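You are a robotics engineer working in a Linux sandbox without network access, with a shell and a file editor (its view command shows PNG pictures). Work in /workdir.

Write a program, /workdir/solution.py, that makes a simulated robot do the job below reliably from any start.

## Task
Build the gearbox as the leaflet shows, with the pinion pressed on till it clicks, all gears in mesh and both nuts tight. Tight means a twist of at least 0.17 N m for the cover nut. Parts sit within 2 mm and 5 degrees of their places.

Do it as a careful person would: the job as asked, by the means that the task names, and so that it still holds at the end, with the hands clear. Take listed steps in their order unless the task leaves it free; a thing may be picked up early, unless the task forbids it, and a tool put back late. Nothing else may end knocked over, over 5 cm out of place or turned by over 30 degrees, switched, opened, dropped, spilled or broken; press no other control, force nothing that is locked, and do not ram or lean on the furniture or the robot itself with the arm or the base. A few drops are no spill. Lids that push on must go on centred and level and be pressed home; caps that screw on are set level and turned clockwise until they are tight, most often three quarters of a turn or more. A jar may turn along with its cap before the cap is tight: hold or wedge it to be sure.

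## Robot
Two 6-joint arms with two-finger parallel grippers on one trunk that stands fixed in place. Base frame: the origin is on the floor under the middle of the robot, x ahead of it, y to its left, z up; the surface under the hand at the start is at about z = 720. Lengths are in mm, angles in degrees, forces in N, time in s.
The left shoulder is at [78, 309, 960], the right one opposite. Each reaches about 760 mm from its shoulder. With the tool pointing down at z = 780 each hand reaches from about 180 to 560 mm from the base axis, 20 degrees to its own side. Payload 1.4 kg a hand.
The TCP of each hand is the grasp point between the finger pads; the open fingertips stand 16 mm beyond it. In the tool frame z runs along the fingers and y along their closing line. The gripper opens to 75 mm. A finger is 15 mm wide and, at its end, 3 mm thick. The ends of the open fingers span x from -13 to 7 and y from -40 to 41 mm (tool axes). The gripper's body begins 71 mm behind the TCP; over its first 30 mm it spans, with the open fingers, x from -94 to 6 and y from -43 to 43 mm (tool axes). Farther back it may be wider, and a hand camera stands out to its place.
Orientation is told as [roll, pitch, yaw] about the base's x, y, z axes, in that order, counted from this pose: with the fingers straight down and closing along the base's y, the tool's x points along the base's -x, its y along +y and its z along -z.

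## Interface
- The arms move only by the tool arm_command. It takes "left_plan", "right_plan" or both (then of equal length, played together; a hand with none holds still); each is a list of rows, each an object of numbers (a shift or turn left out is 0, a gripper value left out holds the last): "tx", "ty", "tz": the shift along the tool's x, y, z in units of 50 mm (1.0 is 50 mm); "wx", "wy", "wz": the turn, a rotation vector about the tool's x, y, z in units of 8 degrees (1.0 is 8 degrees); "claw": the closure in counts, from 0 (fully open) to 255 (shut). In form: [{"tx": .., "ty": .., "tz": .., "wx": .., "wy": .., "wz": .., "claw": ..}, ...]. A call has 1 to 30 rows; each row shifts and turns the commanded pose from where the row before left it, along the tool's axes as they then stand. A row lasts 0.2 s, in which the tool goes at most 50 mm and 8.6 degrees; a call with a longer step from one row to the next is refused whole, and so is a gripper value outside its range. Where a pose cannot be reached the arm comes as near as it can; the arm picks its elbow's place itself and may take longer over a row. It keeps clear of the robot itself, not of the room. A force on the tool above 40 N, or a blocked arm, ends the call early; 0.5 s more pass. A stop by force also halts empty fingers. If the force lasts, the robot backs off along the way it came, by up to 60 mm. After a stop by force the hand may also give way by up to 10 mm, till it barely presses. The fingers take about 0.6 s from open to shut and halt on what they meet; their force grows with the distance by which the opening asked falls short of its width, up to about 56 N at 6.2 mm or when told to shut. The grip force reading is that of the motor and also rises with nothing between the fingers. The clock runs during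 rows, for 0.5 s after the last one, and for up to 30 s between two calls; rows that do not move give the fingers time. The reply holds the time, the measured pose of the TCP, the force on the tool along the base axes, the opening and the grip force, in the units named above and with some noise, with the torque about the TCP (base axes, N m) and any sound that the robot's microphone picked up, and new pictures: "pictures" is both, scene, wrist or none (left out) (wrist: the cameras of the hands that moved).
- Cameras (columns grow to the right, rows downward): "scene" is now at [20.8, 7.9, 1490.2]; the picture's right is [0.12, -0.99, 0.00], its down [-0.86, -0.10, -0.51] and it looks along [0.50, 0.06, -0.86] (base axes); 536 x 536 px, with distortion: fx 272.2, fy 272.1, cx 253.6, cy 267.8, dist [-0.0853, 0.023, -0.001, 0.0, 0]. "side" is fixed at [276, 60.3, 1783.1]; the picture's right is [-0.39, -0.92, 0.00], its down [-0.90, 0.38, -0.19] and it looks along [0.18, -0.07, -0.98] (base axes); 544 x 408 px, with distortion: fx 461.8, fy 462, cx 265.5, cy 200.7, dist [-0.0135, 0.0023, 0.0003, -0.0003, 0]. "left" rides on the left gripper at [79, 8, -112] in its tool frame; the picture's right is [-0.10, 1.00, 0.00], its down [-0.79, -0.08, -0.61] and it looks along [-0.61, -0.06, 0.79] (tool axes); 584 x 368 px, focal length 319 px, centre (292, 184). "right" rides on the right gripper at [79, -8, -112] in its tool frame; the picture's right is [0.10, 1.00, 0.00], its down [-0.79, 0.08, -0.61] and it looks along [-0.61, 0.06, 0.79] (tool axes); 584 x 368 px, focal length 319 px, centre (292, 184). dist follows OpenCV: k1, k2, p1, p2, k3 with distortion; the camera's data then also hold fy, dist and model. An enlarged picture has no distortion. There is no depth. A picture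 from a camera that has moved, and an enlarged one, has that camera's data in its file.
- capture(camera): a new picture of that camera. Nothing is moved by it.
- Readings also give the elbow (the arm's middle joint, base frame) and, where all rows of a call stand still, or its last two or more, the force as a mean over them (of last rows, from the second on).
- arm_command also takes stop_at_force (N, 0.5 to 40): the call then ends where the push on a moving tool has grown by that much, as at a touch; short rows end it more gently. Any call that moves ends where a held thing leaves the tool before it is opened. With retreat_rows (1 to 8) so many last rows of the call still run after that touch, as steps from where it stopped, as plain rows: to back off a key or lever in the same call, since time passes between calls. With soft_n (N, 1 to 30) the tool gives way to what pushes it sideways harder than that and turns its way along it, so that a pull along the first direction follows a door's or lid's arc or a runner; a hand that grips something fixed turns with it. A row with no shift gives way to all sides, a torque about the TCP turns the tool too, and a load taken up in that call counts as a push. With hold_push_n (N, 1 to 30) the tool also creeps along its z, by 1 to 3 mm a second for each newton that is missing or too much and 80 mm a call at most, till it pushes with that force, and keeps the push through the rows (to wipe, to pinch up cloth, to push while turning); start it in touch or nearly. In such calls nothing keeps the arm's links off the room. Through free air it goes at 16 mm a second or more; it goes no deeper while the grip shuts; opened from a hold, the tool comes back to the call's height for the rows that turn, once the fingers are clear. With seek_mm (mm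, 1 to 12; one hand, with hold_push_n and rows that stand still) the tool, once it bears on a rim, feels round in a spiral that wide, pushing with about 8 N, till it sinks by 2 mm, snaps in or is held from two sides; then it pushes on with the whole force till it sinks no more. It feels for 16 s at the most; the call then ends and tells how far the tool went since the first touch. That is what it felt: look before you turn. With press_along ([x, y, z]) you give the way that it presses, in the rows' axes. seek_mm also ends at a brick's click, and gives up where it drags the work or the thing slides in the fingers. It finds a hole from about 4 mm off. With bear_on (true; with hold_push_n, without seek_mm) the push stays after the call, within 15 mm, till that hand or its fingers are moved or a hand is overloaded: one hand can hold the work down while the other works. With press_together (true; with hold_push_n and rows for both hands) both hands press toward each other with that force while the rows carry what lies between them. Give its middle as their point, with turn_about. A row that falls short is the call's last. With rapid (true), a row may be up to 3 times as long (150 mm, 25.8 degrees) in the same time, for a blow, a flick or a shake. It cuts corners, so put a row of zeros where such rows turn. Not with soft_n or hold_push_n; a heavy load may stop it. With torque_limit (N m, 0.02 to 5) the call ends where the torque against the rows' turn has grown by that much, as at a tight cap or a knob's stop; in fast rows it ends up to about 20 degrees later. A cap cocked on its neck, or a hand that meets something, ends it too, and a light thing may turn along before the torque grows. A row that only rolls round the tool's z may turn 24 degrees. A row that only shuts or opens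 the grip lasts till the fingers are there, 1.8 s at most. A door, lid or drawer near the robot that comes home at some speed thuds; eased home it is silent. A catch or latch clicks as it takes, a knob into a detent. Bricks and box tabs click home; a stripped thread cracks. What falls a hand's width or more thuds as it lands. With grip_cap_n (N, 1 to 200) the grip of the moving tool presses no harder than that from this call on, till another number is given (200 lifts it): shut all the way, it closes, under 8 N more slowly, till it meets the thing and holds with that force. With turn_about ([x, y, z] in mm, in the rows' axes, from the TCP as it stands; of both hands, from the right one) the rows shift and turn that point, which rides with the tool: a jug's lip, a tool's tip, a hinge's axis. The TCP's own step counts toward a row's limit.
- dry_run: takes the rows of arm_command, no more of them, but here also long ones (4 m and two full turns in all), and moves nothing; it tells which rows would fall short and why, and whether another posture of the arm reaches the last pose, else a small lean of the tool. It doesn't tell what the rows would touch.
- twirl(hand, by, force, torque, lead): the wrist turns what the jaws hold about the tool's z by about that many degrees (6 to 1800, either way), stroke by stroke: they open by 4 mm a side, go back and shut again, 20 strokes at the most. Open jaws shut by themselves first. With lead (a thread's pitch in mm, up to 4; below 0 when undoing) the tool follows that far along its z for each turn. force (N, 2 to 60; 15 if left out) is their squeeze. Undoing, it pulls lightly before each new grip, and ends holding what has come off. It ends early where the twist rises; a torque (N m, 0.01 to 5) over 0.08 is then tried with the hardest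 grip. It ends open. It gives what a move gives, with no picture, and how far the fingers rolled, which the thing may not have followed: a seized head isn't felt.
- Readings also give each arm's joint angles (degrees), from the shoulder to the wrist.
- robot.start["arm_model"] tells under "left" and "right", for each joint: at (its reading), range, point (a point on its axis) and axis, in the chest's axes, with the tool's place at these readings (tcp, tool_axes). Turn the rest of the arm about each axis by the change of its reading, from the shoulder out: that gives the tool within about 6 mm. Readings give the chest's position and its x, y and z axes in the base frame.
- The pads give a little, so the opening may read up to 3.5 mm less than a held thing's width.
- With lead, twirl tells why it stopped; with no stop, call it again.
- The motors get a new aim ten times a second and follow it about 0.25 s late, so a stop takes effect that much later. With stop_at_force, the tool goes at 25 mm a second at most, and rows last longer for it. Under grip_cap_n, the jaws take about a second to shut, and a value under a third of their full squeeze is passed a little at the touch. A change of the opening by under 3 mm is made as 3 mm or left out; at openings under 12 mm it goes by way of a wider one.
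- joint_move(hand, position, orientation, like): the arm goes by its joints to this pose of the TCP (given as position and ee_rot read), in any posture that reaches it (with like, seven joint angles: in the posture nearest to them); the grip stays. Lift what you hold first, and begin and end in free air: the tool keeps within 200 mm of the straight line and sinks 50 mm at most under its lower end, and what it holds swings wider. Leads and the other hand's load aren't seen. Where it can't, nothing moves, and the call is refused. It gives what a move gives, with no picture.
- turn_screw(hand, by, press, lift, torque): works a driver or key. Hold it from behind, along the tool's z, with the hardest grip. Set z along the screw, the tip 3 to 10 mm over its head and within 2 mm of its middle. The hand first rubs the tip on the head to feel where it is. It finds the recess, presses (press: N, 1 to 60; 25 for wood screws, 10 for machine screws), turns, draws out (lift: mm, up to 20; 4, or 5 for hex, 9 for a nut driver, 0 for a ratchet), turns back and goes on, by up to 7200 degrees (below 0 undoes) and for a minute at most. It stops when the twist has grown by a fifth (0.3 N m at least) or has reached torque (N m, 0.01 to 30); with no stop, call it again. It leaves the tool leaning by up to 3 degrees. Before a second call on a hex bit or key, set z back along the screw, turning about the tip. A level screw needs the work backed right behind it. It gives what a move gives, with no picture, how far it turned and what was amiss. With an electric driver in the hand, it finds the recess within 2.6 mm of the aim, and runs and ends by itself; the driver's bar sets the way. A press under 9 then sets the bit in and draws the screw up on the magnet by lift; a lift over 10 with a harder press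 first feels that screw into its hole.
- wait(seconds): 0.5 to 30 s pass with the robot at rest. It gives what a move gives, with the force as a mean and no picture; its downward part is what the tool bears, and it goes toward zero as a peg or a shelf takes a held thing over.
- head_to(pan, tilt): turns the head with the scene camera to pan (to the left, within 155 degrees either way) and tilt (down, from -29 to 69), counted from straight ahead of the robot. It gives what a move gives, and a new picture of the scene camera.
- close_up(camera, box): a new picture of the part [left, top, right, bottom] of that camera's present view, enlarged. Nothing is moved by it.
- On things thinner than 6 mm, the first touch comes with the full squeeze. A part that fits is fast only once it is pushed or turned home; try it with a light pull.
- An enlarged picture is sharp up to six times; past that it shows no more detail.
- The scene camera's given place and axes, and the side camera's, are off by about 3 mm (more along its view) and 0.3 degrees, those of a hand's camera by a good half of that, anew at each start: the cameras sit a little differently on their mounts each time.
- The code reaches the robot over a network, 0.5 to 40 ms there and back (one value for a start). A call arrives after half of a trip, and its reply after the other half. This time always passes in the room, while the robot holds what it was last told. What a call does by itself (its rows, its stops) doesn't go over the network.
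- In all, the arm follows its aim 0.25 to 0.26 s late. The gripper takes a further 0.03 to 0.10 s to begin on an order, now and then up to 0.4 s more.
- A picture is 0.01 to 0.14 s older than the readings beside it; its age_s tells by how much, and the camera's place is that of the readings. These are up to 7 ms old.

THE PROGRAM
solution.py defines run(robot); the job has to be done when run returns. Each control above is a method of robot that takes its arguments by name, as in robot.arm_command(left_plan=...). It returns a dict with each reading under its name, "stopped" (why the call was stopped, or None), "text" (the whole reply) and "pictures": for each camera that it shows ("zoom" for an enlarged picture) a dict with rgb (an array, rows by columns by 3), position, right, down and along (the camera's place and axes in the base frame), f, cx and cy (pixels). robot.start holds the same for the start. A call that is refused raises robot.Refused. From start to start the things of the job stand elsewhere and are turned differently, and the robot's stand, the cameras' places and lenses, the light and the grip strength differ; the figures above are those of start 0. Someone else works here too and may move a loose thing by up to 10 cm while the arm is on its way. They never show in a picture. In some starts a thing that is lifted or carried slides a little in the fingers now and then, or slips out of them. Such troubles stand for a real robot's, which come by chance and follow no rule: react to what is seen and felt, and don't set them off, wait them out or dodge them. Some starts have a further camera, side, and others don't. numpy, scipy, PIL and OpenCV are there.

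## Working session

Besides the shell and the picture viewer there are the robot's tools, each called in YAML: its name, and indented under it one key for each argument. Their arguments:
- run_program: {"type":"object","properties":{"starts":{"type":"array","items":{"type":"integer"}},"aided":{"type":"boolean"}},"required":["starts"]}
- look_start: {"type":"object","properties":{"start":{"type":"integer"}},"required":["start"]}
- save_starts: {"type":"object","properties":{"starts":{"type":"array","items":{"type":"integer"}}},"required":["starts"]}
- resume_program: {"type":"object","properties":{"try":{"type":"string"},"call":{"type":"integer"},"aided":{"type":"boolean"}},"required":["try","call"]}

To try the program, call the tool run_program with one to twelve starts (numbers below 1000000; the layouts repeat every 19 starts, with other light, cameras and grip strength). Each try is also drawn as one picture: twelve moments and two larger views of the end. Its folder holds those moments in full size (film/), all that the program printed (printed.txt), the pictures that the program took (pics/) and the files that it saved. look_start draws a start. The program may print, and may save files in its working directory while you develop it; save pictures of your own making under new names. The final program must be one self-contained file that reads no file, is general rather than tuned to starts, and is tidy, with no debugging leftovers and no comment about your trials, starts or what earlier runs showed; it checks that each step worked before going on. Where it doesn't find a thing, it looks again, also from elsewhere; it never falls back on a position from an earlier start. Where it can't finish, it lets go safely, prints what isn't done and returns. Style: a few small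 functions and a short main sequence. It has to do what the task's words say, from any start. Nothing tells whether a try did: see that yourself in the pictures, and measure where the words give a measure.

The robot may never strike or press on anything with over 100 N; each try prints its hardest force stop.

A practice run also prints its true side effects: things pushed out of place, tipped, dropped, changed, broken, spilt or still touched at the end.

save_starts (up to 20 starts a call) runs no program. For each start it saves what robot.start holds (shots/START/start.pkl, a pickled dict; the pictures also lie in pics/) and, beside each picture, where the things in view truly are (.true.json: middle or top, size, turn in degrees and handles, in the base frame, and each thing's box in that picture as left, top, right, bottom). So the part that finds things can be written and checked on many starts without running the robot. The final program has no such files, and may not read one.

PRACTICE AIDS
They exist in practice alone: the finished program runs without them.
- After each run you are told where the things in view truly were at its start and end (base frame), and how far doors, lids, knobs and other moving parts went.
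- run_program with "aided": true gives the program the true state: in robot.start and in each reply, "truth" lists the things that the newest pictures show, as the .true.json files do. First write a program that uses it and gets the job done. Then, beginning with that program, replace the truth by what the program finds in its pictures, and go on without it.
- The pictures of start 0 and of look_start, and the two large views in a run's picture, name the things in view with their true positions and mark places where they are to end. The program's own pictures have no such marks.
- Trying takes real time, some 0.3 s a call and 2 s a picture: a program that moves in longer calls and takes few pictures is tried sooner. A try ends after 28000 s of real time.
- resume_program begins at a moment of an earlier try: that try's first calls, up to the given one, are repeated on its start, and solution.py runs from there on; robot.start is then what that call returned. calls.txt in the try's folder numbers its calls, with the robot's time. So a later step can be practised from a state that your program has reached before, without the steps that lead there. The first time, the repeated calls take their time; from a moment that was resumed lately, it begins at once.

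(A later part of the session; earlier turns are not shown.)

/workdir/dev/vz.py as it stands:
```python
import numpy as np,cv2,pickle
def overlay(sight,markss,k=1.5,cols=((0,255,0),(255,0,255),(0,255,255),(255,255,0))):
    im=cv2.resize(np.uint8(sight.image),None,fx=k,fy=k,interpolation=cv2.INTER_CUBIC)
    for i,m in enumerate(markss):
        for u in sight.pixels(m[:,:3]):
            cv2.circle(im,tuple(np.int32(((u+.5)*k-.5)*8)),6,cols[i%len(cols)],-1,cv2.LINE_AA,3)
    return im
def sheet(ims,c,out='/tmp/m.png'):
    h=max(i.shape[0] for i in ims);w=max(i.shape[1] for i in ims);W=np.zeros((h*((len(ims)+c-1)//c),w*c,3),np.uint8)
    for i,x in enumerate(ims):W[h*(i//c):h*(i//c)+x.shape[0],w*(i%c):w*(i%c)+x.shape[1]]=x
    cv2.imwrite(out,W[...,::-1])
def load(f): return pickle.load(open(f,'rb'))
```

```bash
cd /workdir/dev; cat src/d_bench.py
```

```text
# ---------------------------------------------------------------- the bench

MAT_HEIGHT = 740
PARKS = {'left': ([230, 450, 960], 20), 'right': ([230, -450, 960], -20)}
SHELF = 215, 875        # the hand camera keeps ahead of or above the robot's own shelf (base frame)
TILTS = 0, 10, 18, 25, 30, 35, 40
STANDING = np.array([2, 2, 0, 0, 0, 3.])        # how a thing that rests on the board may be off
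MOUNTED = np.array([.3, .3, 1.5, 0, 0, 3])      # and one that sits on its pin or in its hole


class Part(Body):
    """A loose part: its seat (y, z) on the housing, how far over the seat it meets its pin or hole,
    the height and width at which it is gripped, and how high its foot stands on the board."""

    def __init__(self, name, solids, seat, entry, grip, width, stand=0):
        super().__init__(name, solids)
        self.seat, self.entry, self.grip, self.width, self.stand = upright(0, *seat), entry, grip, width, stand
        self.placed = False
        self.fast = name not in ('pinion', 'nut')       # these two must first click or be tightened
        self.slack = {'axle': 6, 'pillar': 6, 'nut': entry}.get(name, 3)     # seen higher over its seat, it is not on
        self.failed = []        # headings at which a hand has tried in vain

    @property
    def stance(self):
        """The pose, less a round part's turn about its own axis."""
        return frame(self.pose[:3, 3]) if self.round else self.pose

    @property
    def racked(self):
        return self.name == 'axle' and norm(self.pose[:3, 3] - RACK_HOLES, axis=1).min() < 3

    @property
    def mounted(self):
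        """Whether it is on its pin or in its hole, at whatever height."""
        return self.pose is not None and norm((self.pose - self.seat)[:2, 3]) < 3

    @property
    def seated(self):
        return self.mounted and (self.pose - self.seat)[2, 3] < self.slack


def parts_list():
    """The parts in the leaflet's order."""
    gears = zip(('white gear', 'yellow gear', 'red gear'), (28, 30, 32), (LIGHT, YELLOW, RED), BUSHES, BUSH_TOPS)
    return [Part('pinion', PINION, (SPINDLE, 35), 10, 2.5, 21),
            *[Part('axle', AXLE, (y, 24), top - 24, 38, 6, 3) for y, top in zip(BUSHES[:3], BUSH_TOPS)],
            *[Part(name, compound(teeth, tint), (y, top), 82 - top, 8, 21) for name, teeth, tint, y, top in gears],
            Part('blue gear', OUTPUT, (BUSHES[3], BUSH_TOPS[3] - 16), 16, 24, 18, 2),
            *[Part('pillar', PILLAR, (y, DECK), STUD_TOP - DECK, 26, 14) for y in STUDS],
            Part('cover', COVER, (0, 75), 19.6, -1, 34, 7),
            *[Part('nut', NUT, (y, 80), 8, 3, 23.4) for y in STUDS]]


class Bench:
    """The board, the housing, the parts and the arms, as last seen."""

    def __init__(self, robot):
        self.robot, self.parts = robot, parts_list()
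        self.arms = [Arm(robot, side) for side in PARKS]
        self.board = Body('board', [MAT] + FIXTURES, np.eye(4), GRID)
        self.housing = Body('housing', HOUSING, np.eye(4))
        self.work, self.view = np.eye(4), robot.start['pictures']['scene']

    @property
    def bodies(self):
        for arm in self.arms:
            if arm.load:
                arm.load.pose = arm.pose @ arm.hold
        return [self.board, self.housing] + [part for part in self.parts if part.pose is not None]

    def park(self, arm):
        place, heading = PARKS[arm.side]
        goal = inv(arm.work) @ hand_at(place, heading, 0)
        if norm(untwist(inv(goal) @ arm.pose)) > 30:
            arm.rise()
            arm.move(goal, 42)

    def head_sight(self, box):
        picture = self.robot.close_up(camera='scene', box=[float(v) for v in box])['pictures']['zoom']
        return Sight(picture, inv(self.work) @ camera_pose(picture))

    def align(self, sight, pivot, doubt):
        """Corrects the pose of a sight's camera by the board and the housing."""
        for rough in (True, False):
            marks = np.vstack([sight.marks(body, self.bodies) for body in (self.board, self.housing)])
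            fit = sight.fit(marks, pivot, doubt, rough)
            sight.camera = inv(fit.pose) @ sight.camera
        return fit

    def find_board(self):
        """Sets the work frame from the whole view of the head camera, turning the head if the board is not in it."""
        spots = lattice([480, 0, MAT_HEIGHT], [260, 300], 10, np.arange(-180, 180, 6))
        for pan in (None, 0, 25, -25):
            if pan is not None:
                self.view = self.robot.head_to(pan=pan, tilt=55)['pictures']['scene']
            sight = self.head_sight([0, 0, *self.view['rgb'].shape[1::-1]])
            fit = sight.find(Body('board', [HOUSING[0], MAT]), spots, 10, [], np.array([8, 8, 5, .3, .3, 3]), 4)
            if fit.quality > .3:
                self.work = fit.pose
                return fit
        raise Setback('the board is nowhere to be seen')

    def head_sights(self):
        """Two enlarged views from the head that cover the mat."""
        whole = Sight(self.view, inv(self.work) @ camera_pose(self.view))
        sights = []
        for side in (-1, 1):
            corners = whole.pixels([[x, side * y, z] for x in (-205, 125) for y in (-30, 315) for z in (0, 50)])
            sights.append(self.head_sight([*corners.min(0), *corners.max(0)]))
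            self.align(sights[-1], np.eye(4), np.array([5, 5, 5, .5, .5, 1.5]))
        return sights

    def spots_for(self, part):
        """Sets of places where the part could stand, each with their pitch and how far the part may be off."""
        if part is next(other for other in self.parts if not other.placed):
            yield np.array([[*part.seat[:2, 3], part.seat[2, 3] + height, 0] for height in (0, 6, 9)]), 1, MOUNTED
        if part.name == 'axle':
            places = [(np.c_[RACK_HOLES, np.zeros(3)], 1)]
        elif part.round:
            places = [(lattice([MAT.x, 0, part.stand], [MAT.half_x, MAT.half_y], 2), 2)]
        else:
            places = [(lattice([MAT.x, 0, z], [MAT.half_x, MAT.half_y], 6, np.arange(0, 360, 4)), 6) for z in (part.stand, 0)]
        for spots, pitch in places:
            for body in self.bodies[1:]:
                spots = spots[body.distance(spots[:, :3]).min(1) > part.sizes[0, 2] - 2]
            yield spots, pitch, STANDING * pitch / 2

    def seek(self, part, sights):
        """Looks for a part all over the board."""
        best = Fit(None, .55 if part.radius < 15 else .45, None)
        for spots, pitch, doubt in self.spots_for(part):
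            for sight in sights:
                seen = spots[sight.sample(sight.free, spots[:, :3] + [0, 0, part.height]) > 0]
                if len(seen):
                    best = max(best, sight.find(part, seen, pitch, self.bodies, doubt, 4), key=lambda fit: fit.quality)
            if best.quality > .7:
                break
        part.pose = best.pose

    def survey(self):
        """Checks from the head that each loose part is where it was, and seeks the others, large ones first."""
        for arm in self.arms:
            self.park(arm)
        self.sights = sights = self.head_sights()
        loose = [part for part in self.parts if not part.placed]
        for part in loose:
            if part.pose is not None and not any(self.refind(sight, part, 2, .5) for sight in sights):
                part.pose = None
        for part in sorted(loose, key=lambda part: -part.radius):
            if part.pose is None:
                self.seek(part, sights)
        for name in ('axle', 'pillar', 'nut'):
            alike = [part for part in loose if part.name == name and not part.mounted]
            poses = sorted((part.pose for part in alike), key=lambda pose: np.inf if pose is None else -pose[1, 3])
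            for part, pose in zip(alike, poses):
                part.pose = pose

    def landings(self):
        """Where something has changed since the step began, the largest patch first, each with the sight that shows it."""
        found = []
        for before, sight in zip(self.before, self.sights):
            eye = sight.camera[:3, 3]
            for area, ray in sight.changes(before):
                points = eye + ray * ((np.arange(100, -18, -1) - eye[2]) / ray[2])[:, None]
                clear = np.min([body.distance(points)[:, 0] for body in self.bodies if body.radius > 20], 0) > 6
                found.append((area, sight, points[np.cumprod(clear).sum() - 1]))
        return [patch[1:] for patch in sorted(found, key=lambda patch: -patch[0])]

    def match(self, solids, pose, sights, doubt, rough=True):
        """Fits solids that may lie in any way to several sights at once; doubt is in the first camera's axes."""
        model = Body('', solids, pose)
        views = [(sight, sight.marks(model, self.bodies)) for sight in sights]
        fit = fit_views(views, frame(model.middle, sights[0].camera[:3, :3]), np.array(doubt), rough)
        return fit._replace(pose=fit.pose @ pose)

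    def seek_fallen(self, part, point, sights):
        """Fits a part near a point in all the ways in which it may have come to lie."""
        plain = [toothless(solid) for solid in part.solids]
        if part.round:
            turns = [[0, 0, 0]] + [lean * np.array([np.cos(a), np.sin(a), 0]) for lean in (25, 50, 70, 90) for a in np.radians(range(0, 360, 20))]
        else:
            turns = [[0, 0, yaw] for yaw in range(0, 360, 8)]
        poses = [twist([*point, *turn]) @ upright(z=-part.sizes[0, 5:].mean()) for turn in turns]
        for count, doubt in ((12, [4, 4, 10, 9, 9, 9]), (4, [2, 2, 4, 6, 6, 6]), (1, [1, 1, 2, 3, 3, 3])):
            fits = sorted((self.match(plain, pose, sights, doubt) for pose in poses), key=lambda fit: -fit.quality)
            poses = [fit.pose for fit in fits[:count]]
        if part.solids[0].teeth:
            for _ in range(2):
                fits = [self.match(part.solids, poses[0] @ upright(yaw=yaw), sights, [1, 1, 1, 2, 2, 2], False) for yaw in range(0, 90, 2)]
                poses = [max(fits, key=lambda fit: fit.quality).pose]
        return self.match(part.solids, poses[0], sights, [1, 1, 1, 2, 2, 2], False)

    def set_up(self):
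        for arm in self.arms:
            self.calibrate(arm)
            self.park(arm)
        self.find_board()
        for arm in self.arms:
            arm.work = self.work
        self.survey()

    def calibrate(self, arm):
        """Finds from the open fingers how the camera sits on the hand."""
        sight = Sight(self.robot.start['pictures'][arm.side], arm.mount)
        left, right = both_fingers(FINGER_RIM, 75)
        marks = strokes(np.r_[left[:-1], right[1:]], np.r_[left[1:], right[:-1]], -LIGHT, STEP, 2)
        fit = sight.fit(marks, np.eye(4), np.array([2, 2, 2, .15, .15, .15]), True)
        arm.mount = inv(fit.pose) @ arm.mount
        return fit

    def hand_sight(self, arm, picture):
        hand = [apply(arm.pose, points) for points in both_fingers(FINGER, arm.opening + 1) + [PALM * [1, 1.5, 1]]]
        return Sight(picture, arm.pose @ arm.mount, hand)

    def look(self, arm):
        """Takes a picture with the hand camera and learns from it where the hand truly is."""
        picture = self.robot.capture(camera=arm.side)['pictures'][arm.side]
        doubt = np.repeat([1.2, .3] + np.array([.08, .025]) * min(arm.gone, 60), 3)
        for widen in (1, 2):
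            sight = self.hand_sight(arm, picture)
            fit = self.align(sight, frame(apply(arm.pose, TIP)), widen * doubt)
            if fit.quality > .3:
                arm.seen_at(sight.camera @ inv(arm.mount))
                return self.hand_sight(arm, picture)
        raise Setback('the hand camera cannot make out the board')

    def refind(self, sight, part, reach, least=.4):
        """Looks for a resting part within reach of where it was; tells whether it is there."""
        doubt = MOUNTED if part.mounted else STANDING * [.1, .1, 0, 0, 0, 1] if part.racked else STANDING
        spots = lattice(part.pose[:3, 3], reach if doubt is STANDING else 0, 1, [yaw_of(part.pose)])
        fit = sight.find(part, spots, 1, [body for body in self.bodies if body is not part], doubt, 2 if len(spots) > 1 else 0)
        if fit.quality > least:
            part.pose = fit.pose
        return fit.quality > least

    def height_of(self, sight, part, guess):
        """How high over its seat a part stands on its pin or in its hole."""
        part.pose = raised(part.seat, guess) @ upright(yaw=yaw_of(part.pose))
        if not self.refind(sight, part, 0, .3):
            raise Setback(f'the {part.name} is not at its place')
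        return (part.pose - part.seat)[2, 3]

    def check_hold(self, sight, arm, doubt=(.4, .3, 2, .2, 1, 1)):
        """Measures how the part sits in the fingers now: about as it was gripped, unless it has slid far."""
        part, pose = arm.load, arm.pose
        arm.hold = arm.grasp
        pivot = upright(*apply(pose, TIP), yaw_of(pose @ FINGERS_DOWN))
        marks = sight.marks(part, self.bodies)
        fit, slid = (sight.fit(marks, pivot, np.array(spread), True) for spread in (doubt, [3, .4, 5, .3, 6, 3]))
        if fit.quality < .4 and slid.quality > max(fit.quality + .2, .45):
            arm.hold = arm.grasp = inv(pose) @ slid.pose @ part.pose
        elif fit.quality > .3:
            arm.hold = inv(pose) @ fit.pose @ part.pose
        return fit, slid

    def gaps(self, poses, opening, but):
        """The least gap between the hand at each pose and each solid on the bench."""
        points = np.vstack(both_fingers(FINGER, opening) + [PALM, CAMERA])
        points = points @ poses[:, :3, :3].swapaxes(1, 2) + poses[:, None, :3, 3]
        gaps = []
        for body in self.bodies:
            if body is not but:
                near = (points[..., 2] < body.pose[2, 3] + body.height + 20) & (norm(points[..., :2] - body.pose[:2, 3], axis=-1) < body.radius + 30)
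                gap = np.full(near.shape + (len(body.solids),), 20, np.float32)
                gap[near] = body.distance(points[near])
                gaps.append(gap.min(1))
        return np.hstack(gaps)

    def effort(self, arm, poses, opening, part):
        """How awkward it is for the arm to stand at each pose and to rise from it."""
        cost = np.zeros(len(poses))
        for heading in part.failed:
            cost += 2 * np.exp(-(wrap(np.degrees(np.arctan2(-poses[:, 0, 1], poses[:, 1, 1])) - heading) / 25) ** 2)
        for rise in (0, CARRY + part.grip + 15 - poses[0, 2, 3]):
            joints, miss = arm.inverse(arm.work @ raised(poses, rise), arm.posture(poses))
            room = np.minimum(joints - arm.limits[:, 0], arm.limits[:, 1] - joints).min(1)
            cost += (np.maximum(60 - joints[:, 2], 0) / 30) ** 2 + (joints[:, 5] / 110) ** 2
            camera = (arm.forward(joints - arm.error)[0] @ arm.mount)[:, :3, 3]
            cost += (np.maximum(np.minimum(SHELF[0] - camera[:, 0], SHELF[1] - camera[:, 2]), 0) / 5) ** 2
            cost[(miss > .5) | (room < 7) | (joints[:, 2] < 20)] = np.inf
        able = np.isfinite(cost)
        if able.any():
            gaps = self.gaps(poses[able], opening, part)
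            cost[able] += (np.maximum(6 - gaps, 0) ** 2).sum(1) / 5 + np.where(gaps.min(1) < .3, 100, 0)
        return cost

    def setting_effort(self, arm, part, hold):
        """The yaws at which a part that is held so can go on, and the effort of each; a nut needs room to turn on."""
        yaws = np.arange(-180, 180, 5) if part.round else [0]
        poses = np.array([part.seat @ upright(yaw=yaw) @ inv(hold) for yaw in yaws])
        cost = self.effort(arm, poses, part.width + 7, part)
        if part.name == 'nut':
            cost = np.max([np.roll(cost, steps) for steps in range(11)], 0)
        return yaws, cost

    def plan(self, part):
        """The arm and the grip, counted from the part's stance, with which it is best taken and set down."""
        options = []
        for arm in self.arms:
            for tilt in TILTS:
                if part.round:
                    grips = np.array([hand_at([0, 0, part.grip], heading, tilt) for heading in range(-120, 121, 5)])
                    put = self.setting_effort(arm, part, inv(grips[0]))[1].min()
                else:
                    grips = np.array([hand_at([0, y, max(part.grip, 1 - part.pose[2, 3])], heading, tilt)
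                                      for heading in (-90, 90) for y in range(-50, 51, 10)])
                    put = self.effort(arm, part.seat @ grips, part.width + 7, part) + (grips[:, 1, 3] / 40) ** 2
                cost = self.effort(arm, part.stance @ grips, part.width + 14, part) + put + ((tilt - 10) / 20) ** 2
                options.append((cost.min(), arm, grips[np.argmin(cost)]))
        cost, arm, grip = min(options, key=lambda option: option[0])
        if cost > 100:
            raise Setback(f'no hand can bring the {part.name} to its place')
        return arm, grip

    def plan_strokes(self, nut):
        """The arm that turns a nut best, its pose where a stroke begins, and the angle of a stroke."""
        options, headings = [], np.arange(150, -151, -5)
        for arm in self.arms:
            for tilt in TILTS:
                poses = np.array([nut.seat @ hand_at([0, 0, nut.grip], heading, tilt) for heading in headings])
                easy = np.r_[False, self.effort(arm, poses, nut.width + 12, nut) < 3, False]
                for first, end in np.flatnonzero(np.diff(easy)).reshape(-1, 2):
                    angle = min(headings[first] - headings[end - 1], 200)
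                    options.append((angle - 1.5 * abs(tilt - 10), arm, poses[first], angle))
        if not options:
            raise Setback('no hand can turn the nut')
        return max(options, key=lambda option: option[0])[1:]
```

```bash
cd /workdir/dev; cat src/e_steps.py; cat src/f_main.py
```

```text
# ---------------------------------------------------------------- taking and setting down

FLEX = 1.5      # how much deeper than the truth the joints read while the hand bears on something


def travel(bench, arm, goal, opening=None):
    """Rises, crosses the bench and stops high over the goal."""
    for other in bench.arms:
        if other is not arm:
            bench.park(other)
    arm.rise()
    arm.move(raised(goal, max(CARRY + arm.hang - goal[2, 3], 25)), claw=None if opening is None else claw_for(opening))


def settle(arm, goal, within):
    """Moves to the goal and corrects by the joints' readings."""
    arm.move(goal, 6)
    for _ in range(4):
        if norm(arm.miss(goal, TIP)[:3]) < within:
            break
        arm.trim(goal, TIP, np.array([1, 1, 1, .7, .7, .7]))


def search(bench, part):
    """Looks with the hand cameras for a part that the head does not see."""
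    for arm, side in zip(bench.arms, (1, -1)):
        for y, heading in ((150, -45), (200, 10)):
            travel(bench, arm, hand_at([-60, side * y, 0], side * heading, 10))
            bench.seek(part, [bench.look(arm)])
            if part.pose is not None:
                return
    raise Setback(f'the {part.name} is nowhere to be seen')


def pick(bench, part):
    """Takes a part from where it rests; returns the arm that holds it."""
    if part.pose is None:
        raise Setback(f'the {part.name} has not been seen')
    arm, grip = bench.plan(part)
    travel(bench, arm, part.stance @ grip, part.width + 14)
    bench.look(arm)
    clear, places = min(part.height, 45) - part.grip + 6, []
    for height, reach in ((clear + 18, 8), (clear, 3), (0, 3), (0, 3), (0, 3)):
        if height:
            arm.move(raised(part.stance @ grip, height), 15)
        else:
            settle(arm, part.stance @ grip, 1.2)
        if bench.refind(bench.look(arm), part, reach):
            places.append(part.pose[:3, 3].copy())
        elif height:
            raise Setback(f'the {part.name} is not where it was')
        part.pose[:3, 3] = np.median(places[:3], 0)
        if norm(arm.miss(part.stance @ grip, TIP)[:3]) < 1.8:
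            break
    arm.set_opening(0)
    sight = bench.look(arm)
    arm.load, arm.grasp = part, inv(arm.pose) @ part.pose
    arm.hold = arm.grasp = frame([0, -apply(arm.grasp, [0, 0, part.grip])[1], 0]) @ arm.grasp
    if not arm.holding:
        raise Setback(f'the fingers missed the {part.name}')
    bench.check_hold(sight, arm, (.4, .3, .2, .2, .5, 4))
    arm.grasp, arm.taken_at = arm.hold, arm.pose
    arm.move(raised(arm.pose, 25), 6)
    return arm


def seat_goal(arm, yaw, height):
    """The tool pose that holds the load upright over its seat."""
    return arm.load.seat @ upright(z=height, yaw=yaw) @ inv(arm.hold)


def offset_of(arm):
    """Where the load's foot is, counted from its seat."""
    return (inv(arm.load.seat) @ arm.pose @ arm.hold)[:3, 3]


def meshing_yaw(bench, sight, part, yaw):
    """The nearest yaw at which a gear's teeth stand over the gaps of the gear that drives it."""
    gears = [gear for gear in bench.parts if gear.solids[0].teeth]
    if part not in gears[1:]:
        return yaw
    driver, teeth = gears[gears.index(part) - 1], part.solids[0].teeth
    bench.refind(sight, driver, 1)
    return yaw + wrap(-yaw_of(driver.pose) * 12 / teeth - yaw, 360 / teeth)


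def offer(bench, arm):
    """Brings the load to high over its pin or hole; returns the yaw at which it is to go on."""
    part = arm.load
    yaws, cost = bench.setting_effort(arm, part, arm.hold)
    yaw = yaws[np.argmin(cost)]
    travel(bench, arm, seat_goal(arm, yaw, part.entry))
    sight = bench.look(arm)
    bench.check_hold(sight, arm)
    return meshing_yaw(bench, sight, part, yaw)


def feel(bench, arm):
    """Bears on the rim and nudges the load toward its hole; tells whether it sank in."""
    started = arm.load.entry - (1 if arm.load.name == 'nut' else 3)
    arm.press(5)
    for _ in range(8):
        offset = offset_of(arm)
        if offset[2] < started - FLEX or norm(offset[:2]) > 5:
            break
        arm.lean(arm.wind_up([*-.45 * unit(offset[:2]), 0, 0, 0, 0]))
    bench.look(arm)
    return offset_of(arm)[2] < started and norm(offset_of(arm)[:2]) < 5


def enter(bench, arm, yaw):
    """Starts the load on its pin or in its hole. The camera judges distance least well, so later tries vary it."""
    part = arm.load
    for farther in (0, 0, 2, -4, 6, -8, 4):
        arm.grasp = frame(farther * unit(TIP - arm.mount[:3, 3])) @ arm.grasp
        for _ in range(3):
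            arm.move(seat_goal(arm, yaw, part.entry + 7), 8)
            bench.check_hold(bench.look(arm), arm)
            if norm(offset_of(arm) - [0, 0, part.entry + 7]) < 5:
                break
        for _ in range(3):
            arm.move(seat_goal(arm, yaw, part.entry - 3), 3, free=False)
            if offset_of(arm)[2] < part.entry + 1:
                break
        if norm(offset_of(arm)[:2]) < 4 and feel(bench, arm):
            return
        arm.press(0)
    part.failed.append(yaw_of(arm.pose @ FINGERS_DOWN))
    raise Setback(f'the {part.name} does not find its hole')


def lower(bench, arm, yaw):
    """Slides the load down to its seat, turning it to and fro where it is held up."""
    for turn in (0, 0, 5, -5, 9, -9):
        arm.move(seat_goal(arm, yaw + turn, -2), 6, free=False)
        arm.press(5)
        bench.check_hold(bench.look(arm), arm)
        if offset_of(arm)[2] < (3 if arm.load.name == 'pinion' else 1):
            return
    raise Setback(f'the {arm.load.name} does not go down')


def press_home(arm):
    for push in (12, 16, 20, 23, 26):
        arm.load.fast = 'snap' in arm.press(push)['text']
        if arm.load.fast:
            return
    raise Setback('the pinion does not click')


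def release(arm):
    part = arm.load
    arm.press(0)
    part.pose, arm.load = arm.pose @ arm.hold, None
    arm.set_opening(part.width + 7)
    arm.move(raised(arm.pose, 25), 6)


def put_on(bench, arm):
    """Sets the load in its place and checks that it stays there."""
    part = arm.load
    yaw = offer(bench, arm)
    enter(bench, arm, yaw)
    if part.name == 'nut':
        swing(arm, part, arm.pose, -50, 5, free=False)
    else:
        lower(bench, arm, yaw)
    if part.name == 'pinion':
        press_home(arm)
    release(arm)
    bench.height_of(bench.look(arm), part, part.entry - 2 if part.name == 'nut' else 0)
    part.placed = part.seated
    if not part.placed:
        raise Setback(f'the {part.name} stands too high')


def put_back(bench, arm):
    """Returns the load to where it was taken."""
    travel(bench, arm, arm.taken_at)
    for height in (22, 22, 0):
        bench.look(arm)
        arm.move(raised(arm.taken_at, height), 6, free=height > 0)
    release(arm)


# ---------------------------------------------------------------- the nuts

PITCH = 1
SNUG, TIGHT = .15, .25      # N m


def swing(arm, nut, pose, angle, pace, **options):
    """Turns the hand from the pose about the nut's stud, along the thread, at pace degrees a row."""
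    turns = angle * ramp(abs(angle) / pace)
    poses = np.array([nut.seat @ upright(z=PITCH * turn / 360, yaw=turn) @ inv(nut.seat) @ pose for turn in turns])
    return arm.follow(arm.inverse(arm.work @ poses, arm.posture(poses))[0], rapid=pace > 8, **options)


def meets_twist(arm, nut, angle, pace, limit):
    """Turns the gripped nut clockwise; tells whether the twist rose to the limit on the way."""
    try:
        reply = swing(arm, nut, arm.pose, -angle, pace, free=False, torque_limit=limit)
    except Setback as stop:
        if 'torque' not in str(stop):
            raise
        return True
    return reply[arm.side + '_torque'][2] > limit


def grip_nut(bench, arm, nut, start):
    """Shuts the fingers on a nut on its stud; returns how far it still has to go down."""
    height = bench.height_of(bench.look(arm), nut, (nut.pose - nut.seat)[2, 3])
    if norm(arm.miss(raised(start, height), TIP)[:3]) > 2.7:
        settle(arm, raised(start, height), 2)
    arm.set_opening(0)
    if abs(arm.opening - nut.width) > 3:
        raise Setback('the fingers missed the nut')
    return height


def tighten(bench, nut):
    """Runs a nut down stroke by stroke, and with a fresh grip turns it slowly till it is tight."""
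    arm, start, angle = bench.plan_strokes(nut)
    height, snug = nut.pose[2, 3] - nut.seat[2, 3], False
    travel(bench, arm, start, nut.width + 12)
    for lift in (15, 0):
        bench.look(arm)
        arm.move(raised(start, height + lift), 8)
    for _ in range(int(1.5 * 360 * nut.entry / PITCH / angle)):
        height = grip_nut(bench, arm, nut, start)
        if snug and height < 2:
            nut.fast = snug = meets_twist(arm, nut, 40, 2, TIGHT)
        else:
            snug = meets_twist(arm, nut, angle, 14, SNUG)
        arm.set_opening(nut.width + 12)
        if nut.fast:
            return arm.move(raised(arm.pose, 25), 6)
        back = wrap(yaw_of(start @ inv(arm.pose)) - 150) + 150
        swing(arm, nut, nut.seat @ upright(z=height - back / 180, yaw=-back) @ inv(nut.seat) @ start, back, 15)
    raise Setback('the nut does not get tight')



# ---------------------------------------------------------------- the job

def clear_hands(bench, part, keep):
    """Lifts the hands off the work; a part that is still held is kept or put back."""
    for arm in bench.arms:
        if arm.load and not arm.holding:
            arm.load.pose, arm.load = None, None
        if not arm.load and arm.opening < part.width + 5:
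            arm.set_opening(part.width + 7)
        arm.rise()
        if arm.load and not keep:
            put_back(bench, arm)


def recover(bench, part, keep):
    """After a setback, sees anew where everything is, unless the part is still in the hand."""
    clear_hands(bench, part, keep)
    if not any(arm.load for arm in bench.arms):
        part.placed = False
        bench.survey()
        if part.pose is None:
            search(bench, part)
        part.placed = part.seated and (part.fast or part.name == 'nut')


def build_in(bench, part):
    """Does the leaflet's step for one part, trying again after a setback."""
    for attempt in range(8):
        try:
            if attempt:
                recover(bench, part, keep=attempt % 3 > 0)
            if not part.placed:
                put_on(bench, next((arm for arm in bench.arms if arm.load), None) or pick(bench, part))
            if not part.fast:
                tighten(bench, part)
            return
        except Setback as setback:
            print(f'Setback with the {part.name}: {setback}.')
    clear_hands(bench, part, keep=False)
    raise Setback(f'the {part.name} could not be built in')


def run(robot):
    bench = Bench(robot)
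    try:
        bench.set_up()
        for part in bench.parts:
            build_in(bench, part)
        print('The gearbox is built.')
    except Setback as setback:
        left = [part.name for part in bench.parts if not (part.placed and part.fast)]
        print(f'Stopped, as {setback}. Not done: {", ".join(left)}.')
    for arm in bench.arms:
        bench.park(arm)
```

```bash
cd /workdir/dev; cat devtail.py; echo ------; cat x0.py; echo ------; cat x8.py; echo ------; cat dr.py; echo ------; cat u17.py; echo -----; cat ed.py; echo; cat lk.py
```

```text
# ================================================================ development hooks
import pickle, time, os
np.set_printoptions(precision=2, suppress=True, linewidth=200)
LOGF = None
def log(*a):
    global LOGF
    LOGF = LOGF or open('dev.log', 'w')
    print(*a, file=LOGF, flush=True)
class Proxy:
    def __init__(s, robot, n=0):
        s._r = robot; s.start = robot.start; s.Refused = robot.Refused; s.n = n; s.calls = []; s.time = 0; s.truth = {}
    def __getattr__(s, name):
        f = getattr(s._r, name)
        def call(**k):
            r = f(**k); s.n += 1; s.time = r.get('time', s.time)
            s.calls.append((s.n, name, k, {a: b for a, b in r.items() if a != 'pictures'}))
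            if r.get('truth'): s.truth = r['truth']
            return r
        return call
def overlay(sight, markss, k=1.5, cols=((0,255,0),(255,0,255),(0,255,255),(255,255,0))):
    im = cv2.resize(np.uint8(sight.image), None, fx=k, fy=k, interpolation=cv2.INTER_CUBIC)
    for i, m in enumerate(markss):
        for u in sight.pixels(m[:, :3]):
            cv2.circle(im, tuple(np.int32(((u+.5)*k-.5)*8)), 4, cols[min(i, 3)], -1, cv2.LINE_AA, 3)
    return im
def hook(cls, name):
    f = getattr(cls, name)
    def deco(g):
        setattr(cls, name, lambda self, *a, **k: g(f, self, *a, **k))
    return deco
def stamp(r): return '[%d %.0f]' % (r.n, r.time)
def state(b):
    return dict(work=b.work, housing=b.housing.pose, parts=[{k: v for k, v in p.__dict__.items() if k in ('pose', 'placed', 'stand', 'fast', 'failed')} for p in b.parts],
                arms=[dict({k: v for k, v in a.__dict__.items() if k not in ('robot', 'load', 'reply')}, load=b.parts.index(a.load) if a.load else None) for a in b.arms])
def save(b, tag):
    os.makedirs('st', exist_ok=True); pickle.dump(state(b), open('st/%s_%d.pkl' % (tag, b.robot.n), 'wb')); log(stamp(b.robot), 'STATE', tag)
def restore(robot, f):
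    s = pickle.load(open(f, 'rb')); b = Bench.__new__(Bench); r = Proxy(robot, int(f[:-4].split('_')[-1]))
    r.start = pickle.load(open(os.path.dirname(f) + '/start.pkl', 'rb')); Bench.__init__(b, r)
    os.makedirs('st', exist_ok=True); pickle.dump(r.start, open('st/start.pkl', 'wb'))
    b.work = s['work']; b.housing.pose = s['housing']
    for p, d in zip(b.parts, s['parts']): p.__dict__.update(d)
    for a, d in zip(b.arms, s['arms']): a.__dict__.update({k: v for k, v in d.items() if k != 'friction'}); a.load = None if d['load'] is None else b.parts[d['load']]
    return b
def begin(robot):
    os.makedirs('st', exist_ok=True); pickle.dump(dict(robot.start), open('st/start.pkl', 'wb'))
    return Bench(Proxy(robot))
def finish(b):
    pickle.dump(b.robot.calls, open('calls.pkl', 'wb')); pickle.dump(MOVES, open('moves.pkl', 'wb'))
def snap(b, sight, part=None, tag=''):
    os.makedirs('ov', exist_ok=True)
    ms = [np.vstack([sight.marks(x, b.bodies) for x in (b.board, b.housing)])] + ([sight.marks(part, b.bodies)] if part else [])
    cv2.imwrite('ov/%03d%s.jpg' % (b.robot.n, tag), overlay(sight, ms)[..., ::-1])
MOVES = []
@hook(Bench, 'align')
def _(f, b, sight, pivot, doubt):
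    r = f(b, sight, pivot, doubt); b.lastfit = r; return r
@hook(Bench, 'look')
def _(f, b, arm):
    before = arm.pose; st = state(b); s = f(b, arm); d = untwist(arm.pose @ inv(before)); d[:3] = apply(arm.pose, TIP) - apply(before, TIP)
    log(stamp(b.robot), 'look', arm.side[0], 'q%.2f' % b.lastfit.quality, 'sd%.2f' % norm(b.lastfit.spread[:3]), 'corr', d, 'tip', apply(arm.pose, TIP), *(['load', untwist(arm.pose @ arm.hold)] if arm.load else []))
    os.makedirs('lk', exist_ok=True); pickle.dump((st, arm.side, np.uint8(s.image), s.focal, s.centre, state(b)), open('lk/%03d.pkl' % b.robot.n, 'wb'))
    snap(b, s, arm.load); return s
@hook(Sight, 'find')
def _(f, s, *a):
    r = f(s, *a); Sight.last = r; return r
@hook(Bench, 'refind')
def _(f, b, sight, part, *a):
    r = f(b, sight, part, *a); q = Sight.last; log('    refind', part.name, 'q%.2f' % q.quality, q.pose is not None and untwist(q.pose), '' if r else 'NOT THERE'); snap(b, sight, part); return r
@hook(Bench, 'height_of')
def _(f, b, sight, part, g):
    r = f(b, sight, part, g); log('    height', part.name, round(r, 2), near(b, part)); return r
@hook(Bench, 'seek')
def _(f, b, part, *a):
    r = f(b, part, *a); log('    seek', part.name, part.pose is not None and untwist(part.pose)); return r
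@hook(Bench, 'head_sights')
def _(f, b):
    r = f(b); os.makedirs('lk', exist_ok=True); pickle.dump((state(b), [(np.uint8(x.image), x.camera, x.focal, x.centre) for x in r]), open('lk/head_%03d.pkl' % b.robot.n, 'wb')); return r
@hook(Bench, 'plan')
def _(f, b, part):
    r = f(b, part); log('=====', part.name, r[0].side, 'tilt %.0f' % (180 - lean_of(r[1])), 'heading %.0f' % yaw_of(part.stance @ r[1] @ FINGERS_DOWN)); return r
@hook(Bench, 'plan_strokes')
def _(f, b, part):
    r = f(b, part); log('===== strokes', r[0].side, 'tilt %.0f' % (180 - lean_of(r[1])), 'heading %.0f' % yaw_of(r[1] @ FINGERS_DOWN), r[2]); return r
def near(b, part):
    t = [x for x in truth(b, part.name.split()[-1]) if part.pose is not None]
    return min(t, key=lambda x: norm(np.array(x[1:4]) - part.pose[:3, 3]))[1:] if t else ''
@hook(Bench, 'check_hold')
def _(f, b, sight, arm, *a):
    before, g = arm.pose @ arm.hold, arm.grasp; r = f(b, sight, arm, *a); now = arm.pose @ arm.hold; d = untwist(now @ inv(before)); d[:3] = (now - before)[:3, 3]
    b.bodies; log('    hold q%.2f/%.2f' % (r[0].quality, r[1].quality), 'SLID' if g is not arm.grasp else '', 'change', d, 'mid', apply(now, [0, 0, arm.load.height / 2])[:2], 'foot %.1f lean %.1f' % (now[2, 3], lean_of(now)), 'true', near(b, arm.load)); snap(b, sight, arm.load); return r
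@hook(Bench, 'calibrate')
def _(f, b, arm):
    r = f(b, arm); log('mount', arm.side, r.quality, untwist(r.pose)); return r
@hook(Arm, 'follow')
def _(f, a, path, free=True, **k):
    m0, l0, j0, p0 = a.motors, a.lag, a.joints, a.play; r = f(a, path, free, **k)
    MOVES.append((a.robot.n, a.side, free, m0, l0, p0, np.array(path) - j0, a.motors, a.lag, a.joints - j0))
    log(stamp(a.robot), 'move n%d' % len(path), 'want', path[-1] - j0, 'err', a.joints - path[-1], 'mm', a.forward(a.joints)[0][:3, 3] - a.forward(path[-1])[0][:3, 3], *([] if free else ['lag', a.lag]), said(r))
    return r
@hook(Arm, 'set_opening')
def _(f, a, w):
    f(a, w); r = a.reply; log(stamp(a.robot), 'open', w, '->', a.opening, r[a.side + '_grip_force'], said(r)); return r
def said(r):
    keys = ('time:', 'left_', 'right_', 'chest', 'head pan', 'left joints', 'right joints', 'stops so far')
    return ' '.join(l for l in r['text'].split('\n') if not l.startswith(keys))[:300]
def force(a):
    r = a.reply; return 'F%s T%s' % (r.get(a.side + '_mean force', r[a.side + '_force']), r[a.side + '_torque'])
@hook(Arm, 'press')
def _(f, a, push, *k, **kk):
    r = f(a, push, *k, **kk); log(stamp(a.robot), 'press', push, *k, *kk.values(), 'at', untwist(a.pose @ a.hold if a.load else a.pose @ frame(TIP) @ FINGERS_DOWN), force(a), said(r)); return r
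@hook(Arm, 'lean')
def _(f, a, ch):
    r = f(a, ch)
    if np.abs(ch[1:3]).max() < .3: log(stamp(a.robot), '  lean', 'at', untwist(a.pose @ a.hold if a.load else a.pose @ frame(TIP) @ FINGERS_DOWN), force(a), said(r))
    return r
def truth(b, name=''):
    W = inv(b.work); h = [t for t in b.robot.truth if 'housing' in t['name']]
    o = np.array(h[0]['centre'][:2] + [740]) if h else b.work[:3, 3]
    return [(t['name'], *(np.array(t['centre']) - o)[:2].tolist(), t['foot_top_z'][0] - 740, t['yaw'], t['tilt']) for t in b.robot.truth if name.split()[0] in t['name'] and 'housing' not in t['name'] and 'foot_top_z' in t]
def wrapf(name):
    f = globals()[name]
    def g(*a, **k):
        b = a[0] if isinstance(a[0], Bench) else None
        log('--', name)
        if name in ('pick', 'put_on', 'tighten', 'recover'): save(b, name)
        try: r = f(*a, **k)
        except Setback as e:
            if not hasattr(e, 'told'): e.told = 1; log('SETBACK in', name, e)
            raise
        if name in ('offer', 'feel', 'meets_twist'): log('--', name, '->', r, *([force(a[0]), a[0].reply['stopped']] if name == 'meets_twist' else []))
        return r
    globals()[name] = g
for n_ in ('pick', 'offer', 'enter', 'feel', 'lower', 'release', 'put_on', 'tighten', 'recover', 'meets_twist', 'put_back', 'search'): wrapf(n_)
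clean_run = run
def run(robot):
    os.makedirs('st', exist_ok=True); pickle.dump(dict(robot.start), open('st/start.pkl', 'wb')); r = Proxy(robot)
    try: clean_run(r)
    finally: pickle.dump(r.calls, open('calls.pkl', 'wb'))
def go_on(robot, f):
    b = restore(robot, f)
    try:
        for p in b.parts:
            if not (p.placed and p.fast): build_in(b, p)
        for a in b.arms: b.park(a)
        print('done')
    except Setback as e: print(e)
    finally: finish(b)
------

------
def run(robot):
    b = begin(robot); b.set_up(); rng = np.random.default_rng(int(abs(b.work[0, 3] * 7 + b.work[1, 3])))
    os.makedirs('dr', exist_ok=True)
    try:
        for k, i in enumerate([1, 0, 2, 8, 11, 3, 4, 9, 7, 12, 5, 6, 10]):
            part = b.parts[i]; b.before = b.sights
            try:
                arm = pick(b, part); yaws, cost = b.setting_effort(arm, part, arm.hold); arm.rise()
                goal = seat_goal(arm, yaws[np.argmin(cost)], part.entry); goal = raised(goal, max(CARRY + arm.hang - goal[2, 3], 25))
                path = arm.line(goal, 35); cut = int(np.ceil(len(path) * rng.uniform(.3, 1.1))); arm.load = None; part.pose = None
                send = arm.send
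                def opened(rows, **o):
                    rows[min(cut, len(rows) - 1)]['claw'] = claw_for(part.width + 14); return send(rows, **o)
                arm.send = opened
                try: arm.follow(path)
                except Setback as e: log(e)
                del arm.send
                b.robot.wait(seconds=2)
                for a in b.arms: b.park(a)
                b.sights = b.head_sights(); L = b.landings(); log('LANDINGS', part.name, [p for s, p in L], truth(b, part.name.split()[-1])); hands = []
                old = arm.taken_at[:2, 3]; tr = list(b.robot.truth)
                for s, p in [x for x in L if norm(x[1][:2] - old) > 25][:1]:
                    side = 1 if p[1] + b.work[1, 3] > 0 else -1; a = b.arms[side < 0]
                    travel(b, a, hand_at(p, -side * 50, 0), 75); h = b.look(a); hands.append((p, b.sights.index(s), h)); b.park(a)
                pack = lambda x: (np.uint8(x.image), x.camera, x.focal, x.centre, x.free)
                pickle.dump((i, state(b), [pack(x) for x in b.before], [pack(x) for x in b.sights], [(p, n, pack(h)) for p, n, h in hands], tr, list(b.robot.truth)), open('dr/%02d.pkl' % k, 'wb'))
            except Setback as e:
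                log('FAIL', e)
                for a in b.arms: a.load = None; a.set_opening(60); b.park(a)
                b.sights = b.head_sights()
    finally: finish(b)
------
from u3 import *
def unpack(x):
    s=Sight(dict(rgb=x[0],f=x[2],cx=x[3][0]+.5,cy=x[3][1]+.5),x[1]); s.free=x[4]; return s
def drop(f):
    d=f.split('/dr/')[0]; b=Bench(types.SimpleNamespace(start=load(d+'/st/start.pkl'))); i,st,B,S,H,t0,t1=load(f); b.work=st['work']
    for p,x in zip(b.parts,st['parts']): p.__dict__.update(x)
    for a,x in zip(b.arms,st['arms']): a.__dict__.update(x)
    b.before=[unpack(x) for x in B]; b.sights=[unpack(x) for x in S]; H=[(p,b.sights[n],unpack(h)) for p,n,h in H]
    part=b.parts[i]; h=[t for t in b.robot.start['truth'] if 'housing' in t['name']][0]; o=np.array(h['centre'][:2]+[740])
    T=[(np.array(t['centre'])-o,t['tilt'],t['yaw']) for t in t1+t0 if part.name.split()[0] in t['name'] and 'housing' not in t['name'] and (part.name!='cover' or 'bearing' in t['name'])]
    return b,part,H,(min(T,key=lambda t:norm(t[0]-H[0][0])) if H and T else None)
FS=sorted(glob.glob('/workdir/runs/*/dr/*.pkl'))
if __name__=='__main__':
    ims=[]
    for f in FS:
        b,part,H,T=drop(f)
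        for p,s,h in H: ims+=[crop(s,[],p,45,1.7),crop(h,[],p,51,1.5)]
    sheet(ims,8)
------
from dr import *
ims=[]; k=int(sys.argv[1])
for f in FS[k::2] if len(sys.argv)<3 else [FS[int(i)] for i in sys.argv[2:]]:
    b,part,H,T=drop(f)
    if not H: continue
    p0,s,h=H[0]; t=time.time()
    L=[x for x in b.landings() if x[0] is s]; p=min(L,key=lambda x:norm(s.pixels(x[1])-s.pixels(p0)))[1]
    fit=b.seek_fallen(part,p,[s,h]); part.pose=fit.pose; c=apply(fit.pose,[0,0,part.height/2])
    print(FS.index(f),part.name.ljust(11),'q%.2f'%fit.quality,'at',c,'lean %.0f'%lean_of(fit.pose),'| err',c-T[0],'true lean',T[1],'| start off',p-part.middle,'%.0fs'%(time.time()-t),flush=True)
    ims+=[crop(s,[s.marks(part,b.bodies)],c,45,1.7),crop(h,[h.marks(part,b.bodies)],c,51,1.5)]
sheet(ims,8,'/tmp/m%d.png'%k)
-----
def sub(f, old, new):
    s=open(f).read(); assert s.count(old)==1,(f,old,s.count(old)); open(f,'w').write(s.replace(old,new))
def between(f, a, b, new):
    s=open(f).read(); i=s.index(a); j=s.index(b,i) if b else len(s); open(f,'w').write(s[:i]+new+s[j:])
A,B,C,D,E,F=['/workdir/dev/src/'+n+'.py' for n in ('a_geometry','b_vision','c_arm','d_bench','e_steps','f_main')]

"""offline access to the looks of a run"""
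import pickle, os, numpy as np, cv2, types
src=open('/workdir/dev/sol.py').read(); exec(src, globals())
from vz import overlay, sheet
def bench_at(run, n, after=True):
    d='/workdir/runs/%s/'%run
    st, side, im, f, c, st2 = pickle.load(open(d+'lk/%03d.pkl'%n,'rb'))
    r=types.SimpleNamespace(start=pickle.load(open(d+'st/start.pkl','rb')))
    b=Bench(r); s=st2 if after else st
    b.work=s['work']; b.housing.pose=s['housing']
    for p,x in zip(b.parts,s['parts']): p.__dict__.update(x)
    for a,x in zip(b.arms,s['arms']): a.__dict__.update({k:v for k,v in x.items() if k!="friction"}); a.load=None if x['load'] is None else b.parts[x['load']]
    a=[a for a in b.arms if a.side==side][0]
    pic=dict(rgb=im,f=f,cx=c[0]+.5,cy=c[1]+.5)
    return b,a,b.hand_sight(a,pic),pic
def crop(sight, markss, point, half=45, k=5):
    u=sight.pixels(np.array(point,float)); x,y=np.int32(u)-half; x=max(x,0); y=max(y,0)
    big=cv2.resize(np.uint8(sight.image[y:y+2*half,x:x+2*half]),None,fx=k,fy=k,interpolation=cv2.INTER_CUBIC)
    for i,m in enumerate(markss):
        for q in sight.pixels(m[:,:3]):
            cv2.circle(big,tuple(np.int32(((q-[x,y]+.5)*k-.5)*8)),10,((0,255,0),(255,0,255),(0,255,255))[i],-1,cv2.LINE_AA,3)
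    return big
```

View /workdir/start0/pics/000_scene.png

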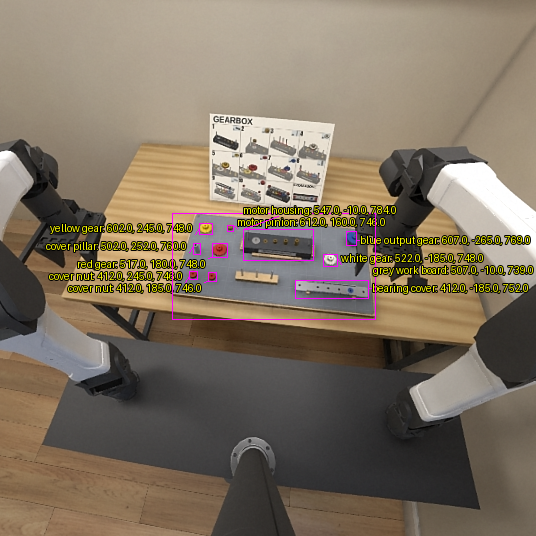

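```bash
cd /workdir/dev; cat u7.py | head -40; cat u3.py | head -30; ls
```

```text
import sys,json,time; sys.path.insert(0,'/workdir/dev')
from lk import *
def nominal(s, upto=0):
    st=pickle.load(open('/workdir/shots/%d/start.pkl'%s,'rb')); b=Bench(types.SimpleNamespace(start=st))
    tr=json.load(open('/workdir/shots/%d/pics/000_scene.true.json'%s)); tr=tr if isinstance(tr,list) else tr['things']
    h=[t for t in tr if 'housing' in t['name']][0]; b.work=upright(*h['centre'][:2],740)
    for a in b.arms: a.work=b.work
    pl=[(65,170),(-125,100),(-125,55),(-125,10),(-25,-175),(55,255),(-30,190),(60,-255),(-45,262),(-45,-262),(-135,-175),(-135,255),(-135,195)]
    for i,(p,x) in enumerate(zip(b.parts,pl)):
        p.pose=upright(*x,p.stand) if i>=upto else p.seat.copy(); p.placed=i<upto
    return b
if __name__=='__main__':
  for s in (0,3,5,18,1,7,12,2):
    b=nominal(s,13); print('start',s,b.work[:2,3])
    for p in b.parts[11:]:
        for a in b.arms:
            row=[]
            for tilt in (0,10,18,25,30,35,40):
                H=np.arange(-180,181,5); poses=np.array([p.seat@hand_at([0,0,4],h,tilt) for h in H])
                c=b.effort(a,poses,35,p); ok=c<3
                row.append('%d:%s'%(tilt,'%d..%d(%d)'%(H[ok].min(),H[ok].max(),5*ok.sum()-5) if ok.any() else '-'))
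            print('   ',p.seat[1,3],a.side[0],*row)
import sys,time,glob; sys.path.insert(0,'/workdir/dev')
from lk import *
from vz import load
np.set_printoptions(precision=1,suppress=True,linewidth=160)
PL=[(65,170),(-125,100),(-125,55),(-125,10),(-25,-175),(55,255),(-30,190),(60,-255),(-45,262),(-45,-262),(-135,-175),(-135,255),(-135,195)]
def head(f):
    d=f.split('/lk/')[0]; b=Bench(types.SimpleNamespace(start=load(d+'/st/start.pkl'))); st,S=load(f); b.work=st['work']
    for p,x in zip(b.parts,st['parts']): p.__dict__.update(x)
    return b,[Sight(dict(rgb=im,f=f,cx=c[0]+.5,cy=c[1]+.5),cam) for im,cam,f,c in S]
def cases():
    for s in (1,3,4,7,11,15):
        r=types.SimpleNamespace(start=load(f'../shots/{s}/start.pkl'));P=load(f'../runs/007_start{s}/head.pkl')
        r.close_up=lambda **k:dict(pictures=dict(zoom=P.pop(0)))
        b=Bench(r); b.find_board(); yield s,b,b.head_sights()
    for d in sorted(glob.glob('/workdir/runs/0[2-9]*')):
        f=sorted(glob.glob(d+'/lk/head_00*'))
        if f: yield (d[-11:],*head(f[0]))
if __name__=='__main__':
  for s,b,S in cases():
    t=time.time(); b.park=lambda a:0; b.head_sights=lambda:S; b.survey(); out=[]
    for p,x in zip(b.parts,PL):
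        if p.pose is None: out.append(p.name[:4]+' NONE'); continue
        tq=max(y.fit(y.marks(p,b.bodies),p.pose,STANDING*.2).quality for y in S); fq=0
        keep=p.pose; q=Part(p.name,p.solids,(0,0),0,0,0,p.stand)
        for y in S:
            spots,pitch=b.spots_for(q,y)
            if len(spots): fq=max(fq,y.find(q,spots,pitch,b.bodies,STANDING*pitch/2,4).quality)
        out.append('%s %.1f %.2f/%.2f'%(p.name[:3],norm(p.pose[:2,3]-x),tq,fq))
    print(s,round(time.time()-t),'|'.join(out),flush=True)
__pycache__
base0.py
devtail.py
dr.py
ed.py
kin.py
lk.py
looks.pkl
mk.sh
mont.py
mount_left.pkl
mount_right.pkl
ortho.py
poses.pkl
poses2.pkl
sol.py
src
src_v1
src_v2
src_v3
t1.py
t2.py
t3.py
t4.py
t5.py
t6.py
t7.py
t8.py
t9.py
u1.py
u10.py
u11.py
u12.py
u13.py
u14.py
u15.py
u16.py
u17.py
u2.py
u3.py
u4.py
u5.py
u6.py
u7.py
u8.py
u9.py
vis0.py
vz.py
x0.py
x1.py
x2.py
x3.py
x4.py
x5.py
x6.py
x7.py
x8.py
```

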